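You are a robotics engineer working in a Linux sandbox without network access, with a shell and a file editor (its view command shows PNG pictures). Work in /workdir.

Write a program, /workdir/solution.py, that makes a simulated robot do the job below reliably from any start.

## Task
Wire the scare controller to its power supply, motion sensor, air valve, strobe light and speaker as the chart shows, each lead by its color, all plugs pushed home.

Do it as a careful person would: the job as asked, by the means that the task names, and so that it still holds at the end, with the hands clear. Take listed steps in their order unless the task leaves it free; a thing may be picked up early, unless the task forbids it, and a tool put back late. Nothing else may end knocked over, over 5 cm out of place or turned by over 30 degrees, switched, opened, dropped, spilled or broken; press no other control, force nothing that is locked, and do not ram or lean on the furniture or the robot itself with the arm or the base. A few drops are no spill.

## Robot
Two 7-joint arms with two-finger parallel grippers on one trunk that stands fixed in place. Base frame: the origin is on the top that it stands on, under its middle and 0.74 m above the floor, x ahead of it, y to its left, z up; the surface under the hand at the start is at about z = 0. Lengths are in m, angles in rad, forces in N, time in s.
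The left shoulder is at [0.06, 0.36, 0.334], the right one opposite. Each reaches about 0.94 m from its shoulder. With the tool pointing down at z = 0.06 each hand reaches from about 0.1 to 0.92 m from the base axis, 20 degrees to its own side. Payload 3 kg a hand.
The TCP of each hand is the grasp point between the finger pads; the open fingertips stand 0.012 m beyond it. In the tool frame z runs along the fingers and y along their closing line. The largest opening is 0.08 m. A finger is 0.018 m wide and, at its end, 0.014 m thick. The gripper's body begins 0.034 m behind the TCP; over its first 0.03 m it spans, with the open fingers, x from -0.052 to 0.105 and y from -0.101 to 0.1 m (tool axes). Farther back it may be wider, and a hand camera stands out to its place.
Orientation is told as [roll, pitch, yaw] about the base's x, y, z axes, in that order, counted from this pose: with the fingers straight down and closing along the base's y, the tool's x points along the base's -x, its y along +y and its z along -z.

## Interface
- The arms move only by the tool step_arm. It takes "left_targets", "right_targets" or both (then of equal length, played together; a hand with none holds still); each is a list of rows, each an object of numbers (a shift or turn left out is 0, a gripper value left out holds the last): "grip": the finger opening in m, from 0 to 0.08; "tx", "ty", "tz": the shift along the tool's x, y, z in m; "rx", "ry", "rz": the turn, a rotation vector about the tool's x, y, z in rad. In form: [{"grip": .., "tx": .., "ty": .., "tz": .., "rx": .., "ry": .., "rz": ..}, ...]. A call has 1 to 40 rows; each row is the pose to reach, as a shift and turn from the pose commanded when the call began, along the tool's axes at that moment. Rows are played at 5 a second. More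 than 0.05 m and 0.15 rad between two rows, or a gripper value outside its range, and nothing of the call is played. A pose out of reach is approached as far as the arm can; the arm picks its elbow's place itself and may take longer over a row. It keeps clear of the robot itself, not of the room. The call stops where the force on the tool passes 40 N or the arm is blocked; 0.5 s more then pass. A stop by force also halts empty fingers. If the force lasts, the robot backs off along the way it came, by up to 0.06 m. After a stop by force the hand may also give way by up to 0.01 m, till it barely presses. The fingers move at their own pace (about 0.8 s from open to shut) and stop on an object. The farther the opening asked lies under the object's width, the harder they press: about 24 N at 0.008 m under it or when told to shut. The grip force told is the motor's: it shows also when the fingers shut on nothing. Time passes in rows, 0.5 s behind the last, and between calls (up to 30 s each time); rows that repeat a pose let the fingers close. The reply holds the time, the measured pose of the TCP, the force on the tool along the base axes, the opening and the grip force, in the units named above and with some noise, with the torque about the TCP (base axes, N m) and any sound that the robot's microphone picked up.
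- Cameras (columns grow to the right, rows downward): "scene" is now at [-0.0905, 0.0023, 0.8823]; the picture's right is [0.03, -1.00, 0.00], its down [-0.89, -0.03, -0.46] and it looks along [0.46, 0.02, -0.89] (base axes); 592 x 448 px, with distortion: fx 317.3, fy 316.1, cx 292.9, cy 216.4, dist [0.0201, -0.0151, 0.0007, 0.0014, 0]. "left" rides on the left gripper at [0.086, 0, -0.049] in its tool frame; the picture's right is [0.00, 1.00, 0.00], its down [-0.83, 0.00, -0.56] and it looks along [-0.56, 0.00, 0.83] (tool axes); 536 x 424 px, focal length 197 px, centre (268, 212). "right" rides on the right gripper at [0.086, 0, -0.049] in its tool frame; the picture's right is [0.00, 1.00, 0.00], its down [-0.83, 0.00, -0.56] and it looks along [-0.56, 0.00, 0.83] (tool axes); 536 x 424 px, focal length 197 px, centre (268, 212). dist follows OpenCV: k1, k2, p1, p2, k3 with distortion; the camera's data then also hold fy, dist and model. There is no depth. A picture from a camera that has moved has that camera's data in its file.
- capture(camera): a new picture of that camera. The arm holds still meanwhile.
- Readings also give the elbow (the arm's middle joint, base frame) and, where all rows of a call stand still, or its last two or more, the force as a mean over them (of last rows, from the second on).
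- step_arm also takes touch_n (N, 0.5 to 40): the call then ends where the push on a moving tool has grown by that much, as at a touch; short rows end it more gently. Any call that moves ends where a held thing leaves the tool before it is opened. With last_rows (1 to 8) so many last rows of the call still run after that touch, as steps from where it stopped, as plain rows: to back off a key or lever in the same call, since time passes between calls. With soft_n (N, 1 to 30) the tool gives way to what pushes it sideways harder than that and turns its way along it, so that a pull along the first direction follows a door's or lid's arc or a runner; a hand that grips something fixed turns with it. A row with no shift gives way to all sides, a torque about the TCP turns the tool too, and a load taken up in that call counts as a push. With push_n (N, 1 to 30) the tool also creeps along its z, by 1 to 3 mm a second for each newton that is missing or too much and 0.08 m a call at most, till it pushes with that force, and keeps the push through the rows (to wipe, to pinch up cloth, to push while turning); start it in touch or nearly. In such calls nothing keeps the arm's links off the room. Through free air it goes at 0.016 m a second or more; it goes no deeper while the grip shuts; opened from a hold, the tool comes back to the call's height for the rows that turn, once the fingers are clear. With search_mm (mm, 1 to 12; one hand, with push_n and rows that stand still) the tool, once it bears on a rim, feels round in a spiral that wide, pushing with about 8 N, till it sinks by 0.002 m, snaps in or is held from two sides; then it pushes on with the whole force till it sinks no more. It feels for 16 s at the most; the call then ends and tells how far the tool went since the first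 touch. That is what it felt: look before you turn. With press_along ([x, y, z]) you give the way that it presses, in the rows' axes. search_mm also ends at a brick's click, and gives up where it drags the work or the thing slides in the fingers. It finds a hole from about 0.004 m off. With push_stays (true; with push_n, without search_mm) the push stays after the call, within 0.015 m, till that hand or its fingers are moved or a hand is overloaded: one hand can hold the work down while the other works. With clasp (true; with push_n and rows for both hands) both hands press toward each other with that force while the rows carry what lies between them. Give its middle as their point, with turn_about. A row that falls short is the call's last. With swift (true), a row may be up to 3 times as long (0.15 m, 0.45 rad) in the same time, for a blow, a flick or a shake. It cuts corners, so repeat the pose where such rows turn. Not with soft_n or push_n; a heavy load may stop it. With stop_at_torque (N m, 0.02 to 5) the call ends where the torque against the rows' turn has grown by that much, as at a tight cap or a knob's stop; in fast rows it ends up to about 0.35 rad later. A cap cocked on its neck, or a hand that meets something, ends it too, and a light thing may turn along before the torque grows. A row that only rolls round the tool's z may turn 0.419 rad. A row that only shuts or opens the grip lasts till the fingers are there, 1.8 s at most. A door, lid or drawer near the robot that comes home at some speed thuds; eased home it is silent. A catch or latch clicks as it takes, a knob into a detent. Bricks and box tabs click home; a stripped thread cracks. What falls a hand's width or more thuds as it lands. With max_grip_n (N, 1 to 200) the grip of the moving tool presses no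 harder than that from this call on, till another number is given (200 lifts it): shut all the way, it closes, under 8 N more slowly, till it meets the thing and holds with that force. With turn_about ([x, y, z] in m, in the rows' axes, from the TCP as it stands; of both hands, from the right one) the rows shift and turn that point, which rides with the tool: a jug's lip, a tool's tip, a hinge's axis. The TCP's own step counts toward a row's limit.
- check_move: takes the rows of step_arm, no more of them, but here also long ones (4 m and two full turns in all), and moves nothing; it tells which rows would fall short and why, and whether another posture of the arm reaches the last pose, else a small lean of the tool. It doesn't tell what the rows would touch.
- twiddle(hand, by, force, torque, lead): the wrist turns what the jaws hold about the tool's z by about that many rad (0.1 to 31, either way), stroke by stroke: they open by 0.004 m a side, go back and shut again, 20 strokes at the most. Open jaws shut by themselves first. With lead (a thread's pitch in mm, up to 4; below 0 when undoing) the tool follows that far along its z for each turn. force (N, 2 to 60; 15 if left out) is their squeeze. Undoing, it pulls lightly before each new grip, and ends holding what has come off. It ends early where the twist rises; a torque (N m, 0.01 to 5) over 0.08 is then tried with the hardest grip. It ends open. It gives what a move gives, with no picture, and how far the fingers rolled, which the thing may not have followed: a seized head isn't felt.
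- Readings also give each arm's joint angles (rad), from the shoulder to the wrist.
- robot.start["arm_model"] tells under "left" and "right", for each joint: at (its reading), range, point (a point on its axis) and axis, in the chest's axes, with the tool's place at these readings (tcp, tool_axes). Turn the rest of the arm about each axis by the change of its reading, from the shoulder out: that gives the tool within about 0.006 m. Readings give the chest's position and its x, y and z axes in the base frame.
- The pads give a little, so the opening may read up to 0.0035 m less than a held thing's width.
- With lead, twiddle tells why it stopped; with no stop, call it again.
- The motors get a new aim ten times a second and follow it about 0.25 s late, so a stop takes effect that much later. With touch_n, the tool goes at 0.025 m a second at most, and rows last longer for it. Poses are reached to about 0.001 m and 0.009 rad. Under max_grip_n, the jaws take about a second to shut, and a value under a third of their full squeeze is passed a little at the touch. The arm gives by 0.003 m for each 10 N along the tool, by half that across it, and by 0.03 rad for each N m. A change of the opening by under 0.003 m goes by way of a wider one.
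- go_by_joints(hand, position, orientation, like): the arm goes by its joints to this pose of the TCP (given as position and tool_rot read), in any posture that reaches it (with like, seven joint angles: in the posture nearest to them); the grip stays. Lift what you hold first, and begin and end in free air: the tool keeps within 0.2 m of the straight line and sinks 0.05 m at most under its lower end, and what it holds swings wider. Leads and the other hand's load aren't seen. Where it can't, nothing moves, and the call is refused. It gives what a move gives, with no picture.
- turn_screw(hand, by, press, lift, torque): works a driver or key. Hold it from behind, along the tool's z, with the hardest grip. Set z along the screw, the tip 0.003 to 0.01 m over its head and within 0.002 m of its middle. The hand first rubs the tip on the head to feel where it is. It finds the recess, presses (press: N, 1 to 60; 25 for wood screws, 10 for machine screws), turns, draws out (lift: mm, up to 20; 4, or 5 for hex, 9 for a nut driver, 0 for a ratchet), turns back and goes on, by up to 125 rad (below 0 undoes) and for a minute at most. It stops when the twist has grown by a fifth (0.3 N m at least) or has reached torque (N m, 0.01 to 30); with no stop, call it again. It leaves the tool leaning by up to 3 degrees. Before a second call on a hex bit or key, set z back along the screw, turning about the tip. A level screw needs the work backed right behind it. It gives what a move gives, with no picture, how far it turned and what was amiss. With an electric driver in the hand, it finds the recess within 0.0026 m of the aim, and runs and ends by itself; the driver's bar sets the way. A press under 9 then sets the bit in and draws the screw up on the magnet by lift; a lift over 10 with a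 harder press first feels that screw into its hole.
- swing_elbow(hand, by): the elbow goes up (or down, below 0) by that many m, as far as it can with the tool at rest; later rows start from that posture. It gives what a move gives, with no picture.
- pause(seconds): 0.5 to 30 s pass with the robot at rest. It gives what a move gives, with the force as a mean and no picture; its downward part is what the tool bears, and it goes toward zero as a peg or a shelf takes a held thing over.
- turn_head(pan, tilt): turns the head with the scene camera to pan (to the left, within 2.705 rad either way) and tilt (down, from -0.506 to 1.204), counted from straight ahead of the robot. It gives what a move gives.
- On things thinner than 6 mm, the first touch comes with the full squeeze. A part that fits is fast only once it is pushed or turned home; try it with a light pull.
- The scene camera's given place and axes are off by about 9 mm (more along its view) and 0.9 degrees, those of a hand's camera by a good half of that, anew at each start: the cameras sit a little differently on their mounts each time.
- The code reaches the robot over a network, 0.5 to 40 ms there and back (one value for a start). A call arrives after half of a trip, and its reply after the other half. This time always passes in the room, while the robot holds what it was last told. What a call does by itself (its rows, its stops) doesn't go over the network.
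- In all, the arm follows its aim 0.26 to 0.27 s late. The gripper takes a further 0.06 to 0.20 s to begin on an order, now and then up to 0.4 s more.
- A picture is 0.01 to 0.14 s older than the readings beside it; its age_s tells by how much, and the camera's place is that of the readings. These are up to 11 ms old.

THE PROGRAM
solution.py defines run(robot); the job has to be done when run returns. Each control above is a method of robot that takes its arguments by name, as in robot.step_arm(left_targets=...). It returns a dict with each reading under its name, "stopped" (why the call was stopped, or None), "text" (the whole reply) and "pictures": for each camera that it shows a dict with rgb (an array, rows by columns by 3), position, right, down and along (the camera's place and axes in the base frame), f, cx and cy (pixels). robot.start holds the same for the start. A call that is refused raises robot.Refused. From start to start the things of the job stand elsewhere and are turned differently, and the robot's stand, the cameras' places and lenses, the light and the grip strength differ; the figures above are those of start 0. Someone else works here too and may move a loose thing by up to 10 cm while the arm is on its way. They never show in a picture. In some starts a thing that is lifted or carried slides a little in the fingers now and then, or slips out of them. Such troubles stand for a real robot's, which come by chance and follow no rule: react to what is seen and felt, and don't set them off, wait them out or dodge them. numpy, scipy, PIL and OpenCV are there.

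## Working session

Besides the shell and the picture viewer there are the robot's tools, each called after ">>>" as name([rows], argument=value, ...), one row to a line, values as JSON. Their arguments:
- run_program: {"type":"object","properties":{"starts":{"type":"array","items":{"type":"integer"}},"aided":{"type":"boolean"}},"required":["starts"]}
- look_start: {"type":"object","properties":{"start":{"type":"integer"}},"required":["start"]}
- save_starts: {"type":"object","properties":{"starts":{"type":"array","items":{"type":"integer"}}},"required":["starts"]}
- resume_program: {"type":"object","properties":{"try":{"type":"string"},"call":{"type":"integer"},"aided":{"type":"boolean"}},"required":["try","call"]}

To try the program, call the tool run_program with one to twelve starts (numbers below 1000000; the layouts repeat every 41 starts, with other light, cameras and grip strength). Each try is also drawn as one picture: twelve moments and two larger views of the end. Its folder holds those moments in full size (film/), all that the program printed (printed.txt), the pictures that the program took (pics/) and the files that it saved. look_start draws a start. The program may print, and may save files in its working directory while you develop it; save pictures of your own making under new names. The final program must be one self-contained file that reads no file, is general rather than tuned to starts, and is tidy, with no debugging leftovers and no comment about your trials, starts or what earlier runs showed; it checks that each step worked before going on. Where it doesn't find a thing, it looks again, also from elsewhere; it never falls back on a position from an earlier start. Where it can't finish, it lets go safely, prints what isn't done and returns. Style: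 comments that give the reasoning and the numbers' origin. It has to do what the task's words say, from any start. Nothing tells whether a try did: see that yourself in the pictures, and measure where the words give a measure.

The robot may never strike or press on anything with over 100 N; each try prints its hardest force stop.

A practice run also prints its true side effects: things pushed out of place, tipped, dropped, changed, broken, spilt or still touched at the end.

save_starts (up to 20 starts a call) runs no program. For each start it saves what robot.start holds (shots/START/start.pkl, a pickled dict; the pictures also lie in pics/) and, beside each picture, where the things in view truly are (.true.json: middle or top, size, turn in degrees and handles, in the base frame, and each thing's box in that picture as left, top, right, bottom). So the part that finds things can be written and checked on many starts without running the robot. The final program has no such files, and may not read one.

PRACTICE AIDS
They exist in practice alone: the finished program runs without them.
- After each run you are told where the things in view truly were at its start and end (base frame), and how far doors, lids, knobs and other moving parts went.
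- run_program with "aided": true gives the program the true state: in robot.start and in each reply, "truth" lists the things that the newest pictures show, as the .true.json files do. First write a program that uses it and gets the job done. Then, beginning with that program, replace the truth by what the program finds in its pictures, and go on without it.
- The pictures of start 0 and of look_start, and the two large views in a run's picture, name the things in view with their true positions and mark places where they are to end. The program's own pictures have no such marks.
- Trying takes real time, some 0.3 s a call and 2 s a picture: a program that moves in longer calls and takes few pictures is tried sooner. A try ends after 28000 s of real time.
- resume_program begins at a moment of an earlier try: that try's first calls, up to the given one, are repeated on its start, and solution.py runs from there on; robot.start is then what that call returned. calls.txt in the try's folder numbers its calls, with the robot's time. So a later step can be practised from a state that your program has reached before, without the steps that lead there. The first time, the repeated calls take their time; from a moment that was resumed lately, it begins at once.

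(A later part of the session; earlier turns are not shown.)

```bash
cd /workdir/dev; cat p3_leads.py
```

```text
# ---------------------------------------------------------------- seeing the leads
# Hues are (log red/green, log blue/green), which light and shade leave alone.
HUES = {"yellow": (0.21, -1.30), "red": (1.03, -0.11), "green": (-0.66, -0.52),
        "blue": (-0.39, 0.56), "black": (0.02, 0.0)}
BENCH_HUE = np.array([0.10, -0.26], np.float32)


def hues(rgb):
    red, green, blue = np.log(np.moveaxis(rgb.astype(np.float32) + 4, -1, 0))
    return np.stack([red - green, blue - green], axis=-1)


def ramp(values, low, high):
    return np.clip((values - low) / (high - low), 0, 1)


def colour_shares(rgb):
    """For each lead colour, a picture of how much each pixel belongs to it (0 to 1)."""
    hue = hues(cv2.GaussianBlur(rgb.astype(np.float32), (0, 0), 0.6))
    bench = np.linalg.norm(hue - BENCH_HUE, axis=2) < 0.12
    bench_hue = np.median(hue[bench], axis=0) if bench.sum() > 5000 else BENCH_HUE
    hue -= bench_hue
    strength = np.linalg.norm(hue, axis=2) + 1e-6
    shares = {}
    for colour, pure in HUES.items():
        pure = np.float32(pure) - bench_hue
        along = hue @ pure / np.linalg.norm(pure)
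        if colour != "black":
            likeness = 0.91 if colour == "yellow" else 0.80  # orange lies close to yellow
            shares[colour] = (ramp(along / np.linalg.norm(pure), 0.17, 0.70)
                              * ramp(along / strength, likeness, likeness + 0.05))
            continue
        # Black is dark and grey: shadows keep the bench's hue, and stains are lighter.  A
        # far black cable is too thin to show its hue, so any thin dark line counts as well.
        grey = rgb.astype(np.float32).mean(axis=2) + 1
        lit = cv2.blur(grey * bench, (91, 91)) + 0.02 * np.percentile(grey, 70)
        lit /= cv2.blur(bench.astype(np.float32), (91, 91)) + 0.02
        patch = ramp(along, 0.04, 0.15) * ramp(grey / lit, 0.85, 0.62)
        line = ramp(grey / cv2.morphologyEx(grey, cv2.MORPH_CLOSE, np.ones((7, 7))), 0.85, 0.65)
        tint = np.linalg.norm(hue - pure / 2, axis=2)
        coloured = cv2.dilate(ramp(tint, 0.28, 0.40), np.ones((5, 5)))
        # A glossy black plug mirrors the orange controller: the very dark may be tinted more.
        deep = ramp(grey / lit, 0.5, 0.38) * ramp(tint, 0.65, 0.5)
        shares[colour] = np.maximum(np.maximum(patch, line) * (1 - coloured), deep)
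    return shares


def read_chart(view, board):
    """{colour: (left socket, right socket)} as the chart shows it, or None.

    The chart draws the devices side by side as they stand on the board, the controller in
    orange, with a plug of the lead's colour under every socket.
    """
    rgb = view.rgb
    mask = is_orange(rgb).astype(np.uint8)
    real = view.project(board.to_base(box_corners(CONTROLLER)))
    cv2.fillConvexPoly(mask, cv2.convexHull(np.int32(real)), 0)
    mask = cv2.morphologyEx(mask, cv2.MORPH_CLOSE, np.ones((7, 7)))
    mask = cv2.morphologyEx(mask, cv2.MORPH_OPEN, np.ones((15, 15)))
    outlines = cv2.findContours(mask, cv2.RETR_EXTERNAL, cv2.CHAIN_APPROX_SIMPLE)[0]
    if not outlines:
        return None
    # The hand's camera hangs upside down: the box's lower edge has the lowest row numbers,
    # and its left end the higher column.
    corners = cv2.boxPoints(cv2.minAreaRect(max(outlines, key=cv2.contourArea)))
    corners = corners[np.argsort(corners[:, 1])]
    right, left = corners[:2][np.argsort(corners[:2, 0])]
    down = corners[:2].mean(axis=0) - corners[2:].mean(axis=0)
    steps = np.arange(-1.3, 2.7, 0.004)                      # in widths of the orange box
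    for below in (0.14, 0.2, 0.28, 0.36):                    # in its heights
        line = (left + below * down + steps[:, None] * (right - left)).astype(np.float32)
        strip = cv2.remap(rgb, line[None, :, 0], line[None, :, 1], cv2.INTER_LINEAR,
                          borderMode=cv2.BORDER_REPLICATE)[0].astype(np.float32)
        ink = strip.min(axis=1) < 0.6 * np.median(strip.min(axis=1))
        runs = [run for run, in ndimage.find_objects(ndimage.label(ink)[0])
                if 3 < run.stop - run.start < 40]
        seen = [hues(np.median(strip[run], axis=0)) for run in runs]
        colours = [min(HUES, key=lambda c: np.linalg.norm(hue - HUES[c])) for hue in seen]
        on_controller = [i for i, run in enumerate(runs) if 0 < steps[run].mean() < 1]
        if sorted(colours) == sorted(2 * list(HUES)) and on_controller == [2, 3, 4, 5, 6]:
            return {c: tuple(i for i in range(10) if colours[i] == c) for c in HUES}
    return None


def prism(rings, squareness):
    """Points round the plug's axis; rings are (place along the axis, half width)."""
    angle = np.linspace(0, 2 * np.pi, 16, endpoint=False)
    reach = (np.abs(np.cos(angle)) ** squareness + np.abs(np.sin(angle)) ** squareness)
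    unit = np.stack([np.cos(angle), np.sin(angle)], axis=1) / reach[:, None] ** (1 / squareness)
    return np.array([[x, *(half * point)] for x, half in rings for point in unit])


# A plug's own frame: origin in the middle of its body, x toward the pin.
PLUG_HALF_LENGTH, PLUG_HALF_WIDTH = 0.015, 0.007
PLUG_BODY = prism([(0.015, 0.0064), (0.013, 0.007), (-0.008, 0.007), (-0.015, 0.0055)], 3.8)
PLUG_SLEEVE = prism([(-0.015, 0.0042), (-0.026, 0.0022)], 2.0)
LYING_CABLE = prism([(-0.022, 0.0035), (-0.045, 0.008)], 2.0)    # wherever it may bend to
HELD_CABLE = prism([(-0.022, 0.003), (-0.040, 0.003)], 2.0)      # seen end on, it hides more


class Plug:
    def __init__(self, colour, centre, axes):
        self.colour, self.centre, self.axes = colour, np.asarray(centre, float), axes
        self.match = 0.0                 # how well its outline fits the pictures, up to 1
        self.covered = 0.0               # the share of its body that other leads hide

    @property
    def yaw(self):
        return np.arctan2(self.axes[1, 0], self.axes[0, 0])

    def place(self, points):
        return self.centre + np.asarray(points, float) @ self.axes.T

    def changed(self, change):
        """Shifted and turned by these six numbers, in its own frame."""
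        turn = Rotation.from_rotvec(change[3:]).as_matrix()
        return Plug(self.colour, self.place(change[:3]), self.axes @ turn)


def depth_inside(corners, pixels):
    """How many pixels each of these lies inside the corners' convex outline."""
    outline = corners[cv2.convexHull(corners.astype(np.float32), returnPoints=False)[:, 0]]
    edges = np.roll(outline, -1, axis=0) - outline
    inward = edges[:, ::-1] * [-1, 1] / (np.linalg.norm(edges, axis=1, keepdims=True) + 1e-9)
    return (pixels @ inward.T - (outline * inward).sum(axis=1)).min(axis=1)


def plug_depth(view, plug, pixels):
    return np.maximum(*(depth_inside(view.project(plug.place(part)), pixels)
                        for part in (PLUG_BODY, PLUG_SLEEVE)))


def pixels_round(view, plug, reach, held):
    """The pixels within reach of the plug, with their shares of its own and of other colours."""
    corners = view.project(plug.place(np.vstack([PLUG_BODY, PLUG_SLEEVE])))
    low = np.maximum(corners.min(axis=0) - reach, 0).astype(int)
    high = np.minimum(corners.max(axis=0) + reach + 1, view.rgb.shape[1::-1]).astype(int)
    pixels = np.mgrid[low[0]:max(high[0], low[0]), low[1]:max(high[1], low[1])].reshape(2, -1).T
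    pixels = pixels[plug_depth(view, plug, pixels) > -reach]
    # The cable has the plug's colour, and would draw the outline along itself.
    cable = view.project(plug.place(HELD_CABLE if held else LYING_CABLE))
    pixels = pixels[depth_inside(cable, pixels) < -1.0]
    at = pixels[:, 1], pixels[:, 0]
    own = view.shares[plug.colour][at]
    others = [share[at] for colour, share in view.shares.items() if colour != plug.colour]
    # A held plug's top is seen at a flat angle, and there it mirrors the bench.
    return pixels, ramp(own, 0.1, 0.4) if held else own, np.max(others, axis=0)


def fit_plug(views, guess, spread, held=False):
    """The plug near the guess whose outline fits its colour in the views best.

    spread tells how far each of the six numbers of Plug.changed is expected to be off.  A
    seventh number is fitted along: blur makes a colour spill over its edge by some 0.4 pixel.
    """
    spread = np.r_[spread, 0.4]
    free = spread > 0
    change = np.zeros(7)

    def misses(values, patches, blur):
        change[free] = values * spread[free]
        plug, spill = guess.changed(change[:6]), 0.15 + change[6]
        parts = [weight * (np.tanh((plug_depth(view, plug, pixels) + spill) / blur) / 2 + 0.5 - own)
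                 for view, pixels, own, weight in patches]
        return np.concatenate(parts + [1.2 * values])

    values = np.zeros(free.sum())
    for reach, blur in ((12, 3.0), (5, 1.4), (3, 0.9)):      # first coarsely, then at the edge
        patches = []
        for view in views:
            pixels, own, other = pixels_round(view, guess.changed(change[:6]), reach, held)
            weight = 1 - ramp(other - own, 0.2, 0.6)         # other leads may hide it
            patches.append((view, pixels, own, weight * view.trusted(pixels, guess.colour)))
        values = least_squares(misses, values, args=(patches, blur), ftol=1e-3, max_nfev=12).x
        change[free] = values * spread[free]
    plug = guess.changed(change[:6])
    matches = []
    for view in views:
        pixels, own, other = pixels_round(view, plug, 3, held)
        inside = plug_depth(view, plug, pixels) > 0
        weight = view.trusted(pixels, plug.colour) * (other - own < 0.4)
        matches.append(weight @ (own * inside) / (weight @ np.maximum(own, inside) + 9))
        core = depth_inside(view.project(plug.place(PLUG_BODY)), pixels) > 1.5
        plug.covered = max(plug.covered, (core & (other - own > 0.5)).sum() / (core.sum() + 1))
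    plug.match = min(matches)
    # A plug goes in at any roll about its pin, so the roll is not kept.
    plug.axes = plug.changed([0, 0, 0, -np.arctan2(plug.axes[2, 1], plug.axes[2, 2]), 0, 0]).axes
    return plug
```

```bash
cd /workdir/dev; cat p7_job.py
```

```text
# ---------------------------------------------------------------- the job
DOWNWARD = -0.594    # at this lean the hand's camera looks straight down
SNAG_N = 4.0         # a lead weighs next to nothing, and 7.5 N pull a plug out of its socket
HOME_N = 20.0        # a plug that is well in line goes home with 9 N
ALL_SOCKETS = frozenset(range(len(SOCKETS)))


class Job:
    def __init__(self, robot):
        self.robot, self.reading = robot, robot.start
        self.hands = [Hand(self, "left", 1), Hand(self, "right", -1)]
        self.hand = None                 # the one at work; the other waits up at its side
        self.board = self.wiring = self.ways = None
        self.colour = None               # of the lead that is being dealt with
        self.taken_at = None             # the pose in which the held lead was picked up
        self.awkward = []                # the kinds of grasp that went wrong, and where
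        self.tried = set()               # the sockets to which a plug has been brought,
        self.filled = set()              # those in which it sits,
        self.felt = set()                # those checked by touch since a lead was last moved,
        self.caught = set()              # and those whose plug is known to lie under a lead
        self.mishaps = collections.Counter()
        # For each socket, the grasps that have failed on its plug where that lies now.
        self.failures = collections.defaultdict(collections.Counter)

    # ---- getting about
    def over_board(self, x, y, z, yaw=0.0, lean=0.0):
        return make_pose(self.board.to_base([x, y, z]), self.board.yaw + yaw, lean)

    def park(self, hand):
        if hand.pose[1] * hand.side < 0.0:
            hand.travel(make_pose([0.42, 0.06 * hand.side, 0.30]))
        hand.travel(make_pose([0.50, 0.33 * hand.side, 0.55]))

    def use(self, hand):
        """Only one arm at a time is over the bench, mostly on the other's side: there it has
        room to lean and turn, while close to its own base it has not."""
        if hand is not self.hand:
            if self.hand:
                self.park(self.hand)
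            self.hand = hand
            hand.travel(make_pose([0.42, 0.06 * hand.side, 0.30]))

    def look_from(self, pose, hold=2):
        self.hand.try_move(pose, grip=0.08, hold=hold)
        return self.hand.look()

    # ---- learning the place
    def find_board(self):
        for hand in self.hands:
            self.park(hand)
        self.board = rough_board(View(self.robot.start["pictures"]["scene"]))
        for pan in (0.0, 0.4, -0.4):
            if self.board is None:
                self.reading = self.robot.turn_head(pan=pan, tilt=1.05)
                picture = self.robot.capture(camera="scene")["pictures"]["scene"]
                self.board = rough_board(View(picture))
        if self.board is None:
            raise Trouble("the controller is not in sight")

    def sight_board(self, earlier, nudge):
        """Measure the board and this hand's camera mount on the empty sockets; gives the
        sightings.  A mount's shift shows only when the hand turns, hence the slanted views."""
        side, sightings = -self.hand.side, []
        for x, y, *rest in ((-0.05, 0.0, 0.15, 0.0, 0.2),
                            (-0.03, 0.04 * side, 0.115, -0.7 * side, 0.35),
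                            (-0.10, 0.0, 0.11, 0.0, -0.2),
                            (-0.03, -0.04 * side, 0.115, 0.7 * side, 0.35),
                            (-0.04, 0.21 * side - 0.03, 0.11, 0.0, 0.3)):
            view = self.look_from(self.over_board(x - abs(nudge), y + nudge, *rest), hold=3)
            if not sightings:
                self.board = rough_board(view) or self.board
            sockets = sight_sockets(view, self.board, rough=not sightings)
            if len(sockets) >= 3:
                sightings.append((self.hand.name, view.picture, sockets))
                self.board, mounts = adjust(self.board, earlier + sightings)
                dbg("sockets", list(sockets), self.board.origin, self.board.yaw, mounts[self.hand.name] * 1000)
                for hand in self.hands:
                    hand.mount = mounts[hand.name]
            elif not sightings:
                break                    # the other views are too low for a rough board
        return sightings

    def calibrate(self):
        sightings = []
        for hand in self.hands:
            hand.elbow_room = self.board.from_base(shoulder(hand.side))[1] > WALL_Y + 0.4
            self.use(hand)
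            for nudge in (0.0, 0.015, -0.015, 0.03):
                hand.mount = np.zeros(6)
                fresh = self.sight_board(sightings, nudge)
                if len(fresh) >= 4:
                    break
                note("calibrating again")
                hand.rise()
            else:
                raise Trouble("too few sockets were seen to measure the board")
            sightings += fresh
            self.read_wiring()
        if self.wiring is None:
            raise Trouble("the chart could not be read")
        self.ways = {socket: ways_to_socket(self.board, socket, self.hands)
                     for socket in ALL_SOCKETS}

    def read_wiring(self):
        for x, y in ((0.0, 0.0), (0.02, -0.04), (0.02, 0.04), (-0.03, 0.0)):
            if self.wiring is None:
                view = self.look_from(self.over_board(x, y, 0.24, 0.0, 0.7), 0)
                self.wiring = read_chart(view, self.board)

    def colour_of(self, socket):
        return next(colour for colour, sockets in self.wiring.items() if socket in sockets)

    def survey(self):
        """Two views from 0.3 m straight above cover the bench; a vain look shifts the next."""
        nudge = 0.03 * np.sin(2.0 * self.mishaps["look"])
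        poses = [self.over_board(-0.03 - abs(nudge), y + nudge, HIGH_Z, 0.0, DOWNWARD)
                 for y in (0.13, -0.22)]
        for pose in poses:
            pose[1] = self.hand.side * max(self.hand.side * pose[1], -0.22)      # within reach
        poses.sort(key=lambda pose: abs(pose[1] - self.hand.pose[1]))
        self.hand.travel(poses[0])
        return [self.look_from(pose) for pose in poses]

    def look_down_on(self, point, first):
        """A view from some 0.2 m straight above the point, by the first hand if it gets there;
        None if neither does."""
        hands = sorted(self.hands, key=lambda hand: hand is not first)
        for hand, turn, lean in itertools.product(hands, (0.0, 0.8, 1.6), (DOWNWARD, -0.3, 0.0)):
            pose = make_pose(point, -hand.side * turn, lean)
            pose = at_height(shifted(pose, -tool_axes(pose) @ CAMERA), 0.14)
            if (hand.reaches(pose, 0.015) and not hand.strain(pose)
                    and Obstacles(self.board).gap(pose, 0.08) > 0.01):
                self.use(hand)
                return self.look_from(pose)
        return None

    # ---- choosing
    def loose_ends(self, bench, colour):
        """(plug, socket) for the lead's free ends: the left plug goes to the left socket."""
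        sockets = [socket for socket in self.wiring[colour] if socket not in self.filled]
        plugs = bench.plugs[colour][:len(sockets)]
        if len(plugs) < len(sockets):
            # A plug is hidden.  It is taken to lie where its cable goes out of sight.
            if plugs:
                start = plugs[0].place([-0.025, 0.0, 0.0])
            elif len(sockets) == 1:
                mate = sum(self.wiring[colour]) - sockets[0]
                start = self.board.entry(mate)
            else:
                start = self.board.to_base(GRID.reshape(-1, 3)[bench.maps[colour].argmax()])
            course = bench.trace(colour, start)
            if len(course) < 20:
                return []
            dx, dy, _ = course[-1] - course[-10]
            end = Plug(colour, course[-1], turn_z(np.arctan2(dy, dx)))
            plugs = plugs + [end.changed([0.025, 0, 0, 0, 0, 0])]
        return list(zip(sorted(plugs, key=lambda plug: -plug.centre[1]), sockets))

    def fate_of_mate(self, mate, step):
        """What speaks against plugging this end first: past a bend of 0.1 m, the stiff cable
        pushes its other plug away, perhaps to where the hands can hardly take it.  Next to the
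        board it would be pushed askew, so from there it is fetched beforehand."""
        before, after = (np.linalg.norm(mate.centre - end)
                         for end in (step.plug.centre, self.board.entry(step.socket)))
        pushed = before - after - 0.10
        return (3.0 * max(pushed, 0.0) + 1.5 * (abs(mate.place([pushed, 0.0, 0.0])[1]) > 0.36)
                + 3.0 * (step.place is None and self.board.depth(mate.centre) < 0.06))

    def overhung(self, points, colour, depth, margin=0.0):
        """Whether this lead would hang over the points, up to this depth, once it is plugged
        in: it leaves each socket straight ahead, and then bends toward the other."""
        x, y, _ = self.board.from_base(points).T
        inward = [(y - SOCKET_Y[socket]) * way for socket, way in zip(self.wiring[colour], (-1, 1))
                  if socket not in self.filled]
        return (-x < depth) & np.any(abs(np.array(inward) - 0.012) < 0.052 + margin, axis=0)

    def make_room(self, bench, ends):
        """A step that fetches another lead's plug from where the present lead will hang, or
        None.  So near the board, the fingers could hardly get at it afterwards."""
        for colour in ends:
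            for plug, socket in ends[colour] if colour != self.colour else ():
                tries = self.mishaps[socket, "moved"] + sum(self.failures[socket].values())
                if plug.match and tries < 3 and self.overhung(plug.centre, self.colour, 0.115):
                    step = Planner(self, bench, plug, socket, self.colour).lay_elsewhere()
                    dbg("room", colour, socket, plug.centre, step and (round(float(step.cost), 2), step.grasp.kind, step.grasp.hand.name, step.place))
                    if step and step.cost < 3.0:
                        return step
        return None

    def choose(self, bench):
        ends = {colour: self.loose_ends(bench, colour) for colour, sockets in self.wiring.items()
                if not self.filled.issuperset(sockets)}

        # One lead is finished before the next, unless it keeps giving trouble: taken by turns,
        # they would get braided.  The one nearest the board goes first, while no plugs stand
        # out of the sockets above it.
        def urgency(colour):
            depths = [self.board.depth(plug.centre) for plug, _ in ends[colour]]
            return self.mishaps[colour] // 7, colour != self.colour, min(depths, default=1.0)

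        for colour in sorted(ends, key=urgency):
            steps = []
            for plug, socket in ends[colour]:
                planner = Planner(self, bench, plug, socket)
                step = planner.best_step()
                if step:
                    step.cost += sum(self.fate_of_mate(mate, step)
                                     for mate, _ in ends[colour] if mate is not plug)
                    steps.append(step)
                dbg("option", colour, socket, plug.centre, round(np.degrees(plug.yaw)), "m%.2f c%.2f" % (plug.match, plug.covered), "pinned", planner.pinned_at, planner.crossed, step and (round(float(step.cost), 2), step.grasp.kind, step.grasp.hand.name, step.place))
            if steps:
                self.colour = colour
                step = min(steps, key=lambda step: step.cost)
                return (step.place is None and self.make_room(bench, ends)) or step
        return None

    def plan(self, views):
        """The next step, or None.  Once leads hang in the air, only a view from straight above
        shows what lies under them, so the choice is thought over again with such views."""
        for looks in range(4):
            bench = Bench(views, self.board)
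            step = self.choose(bench)
            if step:
                things = [(step.plug, 0.15), (step.thing, 0.3)] if self.filled else []
            else:
                things = [(plug, 0.15) for colour in HUES
                          for plug, _ in self.loose_ends(bench, colour)]
            unsure = [thing.centre for thing, most in things
                      if min(view.slant(thing.centre) for view in views) > most]
            if not unsure or looks == 3:
                break
            view = self.look_down_on(unsure[0], step.grasp.hand if step else self.hand)
            if view is None:
                note("no top view")
                break
            views = views + [view]
        return step

    # ---- handling
    def aim(self, step, views):
        """The thing to be taken, as the close views show it."""
        thing = step.thing
        if step.grasp.kind == CABLE:
            patch = patch_of(np.linspace(-0.012, 0.012, 13), np.linspace(-0.008, 0.008, 33))
            own = views[-1].sample(views[-1].shares[thing.colour], thing.place(patch))
            if (own.max(axis=1) > 0.5).mean() < 0.5:
                raise Trouble("the cable is not where it was")
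            along, across, _ = patch.reshape(-1, 3).T
            slope, aside = np.polyfit(along, across, 1, w=own.ravel())
            return thing.changed([0.0, aside, 0.0, 0.0, 0.0, np.clip(slope, -0.1, 0.1)])
        # One view can't tell height from distance; two, from different heights, can.
        spread = (0.003, 0.003, 0.002, 0.2, 0.1, 0.1) if len(views) > 1 else LYING
        guess = Plug(thing.colour, [*thing.centre[:2], 0.0075], turn_z(thing.yaw))
        plug = fit_plug(views, guess, spread)
        dbg("aim", len(views), plug.centre, np.degrees([plug.yaw, np.arcsin(plug.axes[2, 0])]), "m%.2f c%.2f" % (plug.match, plug.covered), truth_near(plug))
        if plug.match < 0.6 or np.linalg.norm(plug.centre - thing.centre) > 0.012:
            raise Trouble("the plug is not where it was")
        plug.centre[2] = max(plug.centre[2], PLUG_HALF_WIDTH)
        return plug

    def check_reach(self, step):
        """Ask the robot itself whether the arm can make the whole step."""
        hand, pose = self.hand, step.grasp.pose(step.thing, step.yaw)
        route = [shifted(pose, [0.0, 0.0, 0.09]), pose]
        if step.place is None:
            held = in_tool_axes(step.thing, pose)
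            route += [route[0], self.inspection_pose(step.socket)] + [
                socket_pose(self.board, step.socket, held, gap, step.roll)
                for gap in (STAND_OFF, -0.003)]
        else:
            route += [step.place, at_height(step.place, CARRY_Z)]
        # Its rows are rotation vectors, which can't tell turns of more than half a circle.
        yaws = np.array(route)[:, 3]
        if max(abs(yaws - hand.pose[3])) > 2.5:
            midway = at_height(route[0], 0.15)
            midway[3] = (min(yaws) + max(yaws)) / 2
            hand.try_move(midway)
        if not hand.can_follow(*route):
            self.failures[step.socket][step.grasp.kind, hand] += 1
            raise Trouble("the arm can't make that move")

    def take(self, step):
        """Come straight down on the thing, looking twice, and shut.  Gives it in tool axes."""
        hand, grasp, thing = self.hand, step.grasp, step.thing
        pose = grasp.pose(thing, step.yaw)
        views, route = [], [at_height(pose, 0.13)]
        for height in (0.09, 0.032):
            hand.move(*route, shifted(pose, [0.0, 0.0, height]), grip=grasp.opening, hold=2)
            views.append(hand.look())
            thing = self.aim(step, views)
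            pose, route = grasp.pose(thing, step.yaw), []
        hand.move(shifted(pose, [0.0, 0.0, 0.017]))
        # A cable or a plug's ends give the fingers only 3 or 4 mm to hold: these go by touch.
        deeper = 0.002 if grasp.kind in (ALONG, CABLE) else 0.0
        above = hand.lower(shifted(pose, [0.0, 0.0, -deeper]), 3.0) - deeper
        least, most = HELD_WIDTH[grasp.kind]
        if grasp.kind == CABLE and 0.0025 < above < 0.005:
            # A finger stands on another cable; this one may lie high enough all the same.
            note("high hold")
            hand.move(shifted(hand.pose, [0.0, 0.0, 0.0005]))
        elif above > 0.003:
            raise Trouble("a finger landed on something")
        if grasp.kind == CABLE and np.linalg.norm(thing.centre - step.plug.centre) < 0.04:
            most = 0.016                 # the sleeve will do as well
        self.felt.clear()
        hand.grip(0.0)
        held = in_tool_axes(thing, hand.pose)
        # Turning between the pads, a plug may wedge against the board: the hand gives way.
        force = hand.read("ft_force")
        if np.linalg.norm(force[:2]) > SNAG_N:
            note("wedged", force)
            hand.try_move(shifted(hand.pose, 0.001 * np.r_[np.clip(force[:2], -15, 15), 2.0]))
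        if not least < hand.width < most:
            raise Trouble(f"the fingers shut to {hand.width:.4f} m")
        self.taken_at = hand.pose
        return held

    def try_carry(self, step, *waypoints, **options):
        """Move with the lead in hand, slowly enough to stop when it snags on another; tells
        whether it got through.  A lead that keeps snagging is in the end drawn a little harder,
        even if that loosens a plug, which is then pressed home again."""
        limit = SNAG_N + np.clip(2.0 * self.mishaps[step.socket, "snag"] - 2.0, 0.0, 6.0)
        if self.hand.try_move(*waypoints, step=0.02, touch_n=float(limit), **options):
            return True
        if "force on the tool" not in (self.reading["stopped"] or ""):
            raise Trouble(self.reading["stopped"] or "a pose is out of reach")
        return False

    def carry(self, step, *waypoints, **options):
        if not self.try_carry(step, *waypoints, **options):
            self.caught.add(step.socket)
            self.mishaps[step.socket, "snag"] += 1
            raise Trouble("it snagged on something")

    def lay_down(self, step):
        hand, lift = self.hand, step.grasp.lift
        self.mishaps[step.socket, "moved"] += 1
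        self.caught.discard(step.socket)
        if step.grasp.kind != CABLE:
            self.carry(step, shifted(hand.pose, lift), shifted(step.place, lift))
        elif not self.try_carry(step, shifted(hand.pose, lift), shifted(step.place, lift)):
            # Going low, the fingers may have run into a lead that hangs: they step over it.
            note("stepping over")
            height = hand.pose[2] + 0.03
            back = shifted(hand.pose, 0.1 * (self.taken_at - hand.pose)[:3] * [1, 1, 0])
            hand.move(back)
            self.carry(step, at_height(back, height), at_height(step.place, height))
        hand.try_move(shifted(step.place, [0.0, 0.0, 0.014]), step=0.02)
        hand.lower(shifted(step.place, [0.0, 0.0, 0.001]))
        hand.grip(step.grasp.opening)
        self.failures[step.socket].clear()

    def inspection_pose(self, socket, attempt=0):
        """In front of the socket, tipped so that the held plug shows against the bench.  What
        lies there may blur its outline, so each further attempt has another background."""
        y = SOCKET_Y[socket] - 0.035 * attempt * np.copysign(1.0, SOCKET_Y[socket] + 0.01)
        pose = self.over_board(-0.11 - 0.015 * attempt, y, CARRY_Z, 0.0, -0.5)
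        for _ in range(30):
            if self.hand.reaches(pose, 0.005):
                break
            pose[1] -= 0.01 * np.sign(pose[1])
        return pose

    def inspect(self, step, held):
        """How the plug sits between the fingers now (to 0.8 mm and a degree), in tool axes."""
        view, pose = self.hand.look(), self.hand.pose
        axes = tool_axes(pose)
        # The pads centre and square the plug; it can only slide and tip between them.
        tip = np.arctan2(held.axes[2, 0], -held.axes[0, 0])
        square = Rotation.from_euler("y", tip).as_matrix() @ DOWN
        guess = Plug(held.colour, pose[:3] + axes @ (held.centre * [1, 0, 1]), axes @ square)
        plug = fit_plug([view], guess, (0.002, 0.0005, 0.003, 0.2, 0.12, 0.02), held=True)
        dbg("held", held.centre, np.degrees(tip), "prior", truth_near(guess), "seen", truth_near(plug), "m%.2f c%.2f" % (plug.match, plug.covered))
        if plug.covered > 0.12:
            self.caught.add(step.socket)
            raise Trouble("another lead hangs over the plug")
        return in_tool_axes(plug if plug.match > 0.75 else guess, pose)

    def heard_snap(self):
        return any("snap" in sounds for sounds in self.reading["text"].split("heard:")[1:])

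    def push(self, step, held):
        """Push the held plug into the socket; tells whether it was heard to snap in."""
        hand = self.hand

        def at(gap):
            return socket_pose(self.board, step.socket, held, gap, step.roll)

        askew = abs(tool_axes(at(0.0))[2] @ held.axes[:, 0]) > 0.08
        if askew or Obstacles(self.board).gap(at(0.0), 0.024) < 0.0:
            raise Trouble("the plug has tipped too far in the fingers")
        # The joints stop a little beyond their aim, so the hand ends 1 mm off, each time in the
        # same way if it goes on in the same direction: it closes in along the pin, in stages.
        self.carry(step, at_height(at(0.04), 0.09), at(0.04))
        hand.move(at(0.03))
        hand.move(at(STAND_OFF))
        self.tried.add(step.socket)
        # The first touch is light: a firm push on the rim would tip the plug in the fingers.
        hand.try_move(at(-0.002), step=0.002, touch_n=5.0)
        dbg("pushed", (at(0)[:3] - hand.pose[:3]) * 1000, self.heard_snap())
        if not hand.holding:
            raise Trouble("the plug has slipped from the fingers")
        snapped = self.heard_snap()
        hand.press(heading(self.board.yaw), HOME_N, **({} if snapped else {"search_mm": 6.0}))
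        dbg("searched", (at(0)[:3] - hand.pose[:3]) * 1000, self.heard_snap())
        if snapped or self.heard_snap():
            return True
        note("missed", ((at(0)[:3] - hand.pose[:3]) * 1000).round())
        hand.try_move(shifted(hand.pose, -0.016 * heading(self.board.yaw)), step=0.005)
        return False

    def plug_in(self, step, held):
        hand = self.hand
        # Drawing back along the cable while lifting keeps it slack.
        route = [shifted(hand.pose, [0.0, 0.0, 0.02]),
                 at_height(shifted(hand.pose, -0.015 * step.thing.axes[:, 0]), CARRY_Z)]
        for attempt in range(3):
            self.carry(step, *route, self.inspection_pose(step.socket, attempt), hold=1)
            held = self.inspect(step, held)
            if self.push(step, held):
                self.filled.add(step.socket)
                self.caught.discard(step.socket)
                self.failures[step.socket].clear()
                hand.withdraw(0.026)
                return
            if not hand.holding:
                break
            route = [at_height(hand.pose, CARRY_Z)]
        raise Trouble("the plug did not go in")

    def press_home(self, socket):
        """Feel for the plug in this socket and push it home: a tug on a lead can draw a plug
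        out by a few millimetres, without a sound and hardly to be seen."""
        ways = self.ways[socket]
        hand, lean = min(ways, key=lambda way: ways[way][1] + abs(way[1] - LEAN)
                         + 0.1 * (way[0] is not self.hand))
        retries = min(self.mishaps[socket, "press"], 2)
        self.mishaps[socket, "press"] += 1
        self.use(hand)
        # Held 5 mm farther back than for plugging in, it has room to be pushed by 10 mm.  If a
        # cable is in the fingers' way, they next come down closer together and farther back.
        opening, back = 0.028 - 0.003 * retries, 0.005 + 0.006 * retries
        pose = socket_pose(self.board, socket, well_held(lean), back, ways[hand, lean][0])
        hand.move(at_height(pose, CARRY_Z), shifted(pose, [0.0, 0.0, 0.018]), grip=opening)
        if hand.lower(pose) > 0.004:
            raise Trouble("a finger landed on something")
        hand.grip(0.0)
        self.filled.discard(socket)
        if 0.011 < hand.width < 0.020:                       # up to its width across corners
            self.filled.add(socket)
            hand.press(heading(self.board.yaw), HOME_N)
            dbg("pressed", socket, (hand.pose - pose)[:3] * 1000, self.heard_snap())
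            if self.heard_snap(): note("reseated", socket)  # dbg(
        else: note("absent", socket)  # dbg(
        self.felt.add(socket)
        del self.mishaps[socket, "press"]
        hand.withdraw(opening)

    def let_go(self):
        """Put a lead that is still held back where it lay, open, and lift the hand clear."""
        hand, spot, self.taken_at = self.hand, self.taken_at, None
        if hand.holding and spot is not None:
            above = shifted(spot, [0.0, 0.0, 0.014])
            at_socket = (hand.pose[2] > 0.04 and self.board.depth(hand.pose[:3]) < 0.07
                         and np.linalg.norm((hand.pose - spot)[:2]) > 0.02)
            height = CARRY_Z if at_socket else max(hand.pose[2], above[2])
            hand.try_move(at_height(hand.pose, height), at_height(spot, height), above,
                          step=0.02, touch_n=3 * SNAG_N)
            hand.lower(at_height(hand.pose, spot[2] + 0.001))
        if hand.holding:
            hand.grip(min(hand.width + 0.008, 0.08))
        hand.rise()

    def carry_out(self, step):
        note("step", self.reading["clock"], step.thing.colour, step.socket, step.grasp.kind, step.grasp.hand.name[0], "in" if step.place is None else "move", round(step.cost, 2))
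        dbg(step.grasp, step.yaw, step.roll)
        try:
            self.use(step.grasp.hand)
            self.check_reach(step)
            held = self.take(step)
            if step.place is None:
                self.plug_in(step, held)
            else:
                self.lay_down(step)
        except (Trouble, self.robot.Refused) as trouble:
            print(f"Once more for the {step.plug.colour} lead: {trouble}")
            self.failures[step.socket][step.grasp.kind] += 1
            self.mishaps[step.plug.colour] += 1
            self.awkward.append((step.grasp.kind, step.thing.centre))

    def work(self):
        """One look at the bench and what follows from it; tells whether anything is left to do."""
        views = self.survey()
        doubtful = [socket for socket in self.tried - self.felt if self.mishaps[socket, "doubt"] < 3
                    and shows_seated(views, self.board, socket, self.colour_of(socket))
                    != (socket in self.filled)]
        if doubtful: note("doubt", doubtful)  # dbg(
        self.mishaps.update((socket, "doubt") for socket in doubtful)
        if not doubtful and self.filled != ALL_SOCKETS and self.mishaps["look"] < 6:
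            step = self.plan(views)
            if step:
                self.carry_out(step)
            else:
                note("no step")
                self.mishaps["look"] += 1
            return True
        # Each hand begins at the far end, so that the other is needed only for the last few.
        sockets = doubtful or [s for s in self.filled - self.felt if self.mishaps[s, "press"] < 3]
        sockets.sort(reverse=self.hand.side > 0)
        for socket in sockets:
            self.press_home(socket)
        return bool(sockets)

    def wire(self):
        for _ in range(80):              # an easy bench takes about 20 rounds
            if enough(self): return  # dbg(
            try:
                if not self.work():
                    return
            except (Trouble, self.robot.Refused) as trouble:
                print(f"Looking again: {trouble}")
            except (ValueError, cv2.error) as error:         # a fit had too little to go on
                print(f"Looking again, from elsewhere: {error}")
                self.mishaps["look"] += 1
            self.let_go()


def run(robot):
    job = Job(robot)
    try:
        job.find_board()
        job.calibrate()
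        job.wire()
    except (Trouble, robot.Refused) as trouble:
        print(f"Stopped: {trouble}")
    try:
        if job.hand:
            job.let_go()
            job.park(job.hand)
    except (Trouble, robot.Refused) as trouble:
        print(f"The arm could not be parked: {trouble}")
    if job.wiring is None:
        print("Not done: no lead has been plugged in.")
        return
    for socket in sorted(ALL_SOCKETS - (job.filled & job.felt)):
        state = "has not been pressed home" if socket in job.filled else "is not plugged in"
        print(f"Not done: the {job.colour_of(socket)} plug for socket {socket + 1} "
              f"from the left {state}.")
    if job.filled & job.felt == ALL_SOCKETS:
        print("All ten plugs sit where the chart shows them, and each was pressed home.")
```

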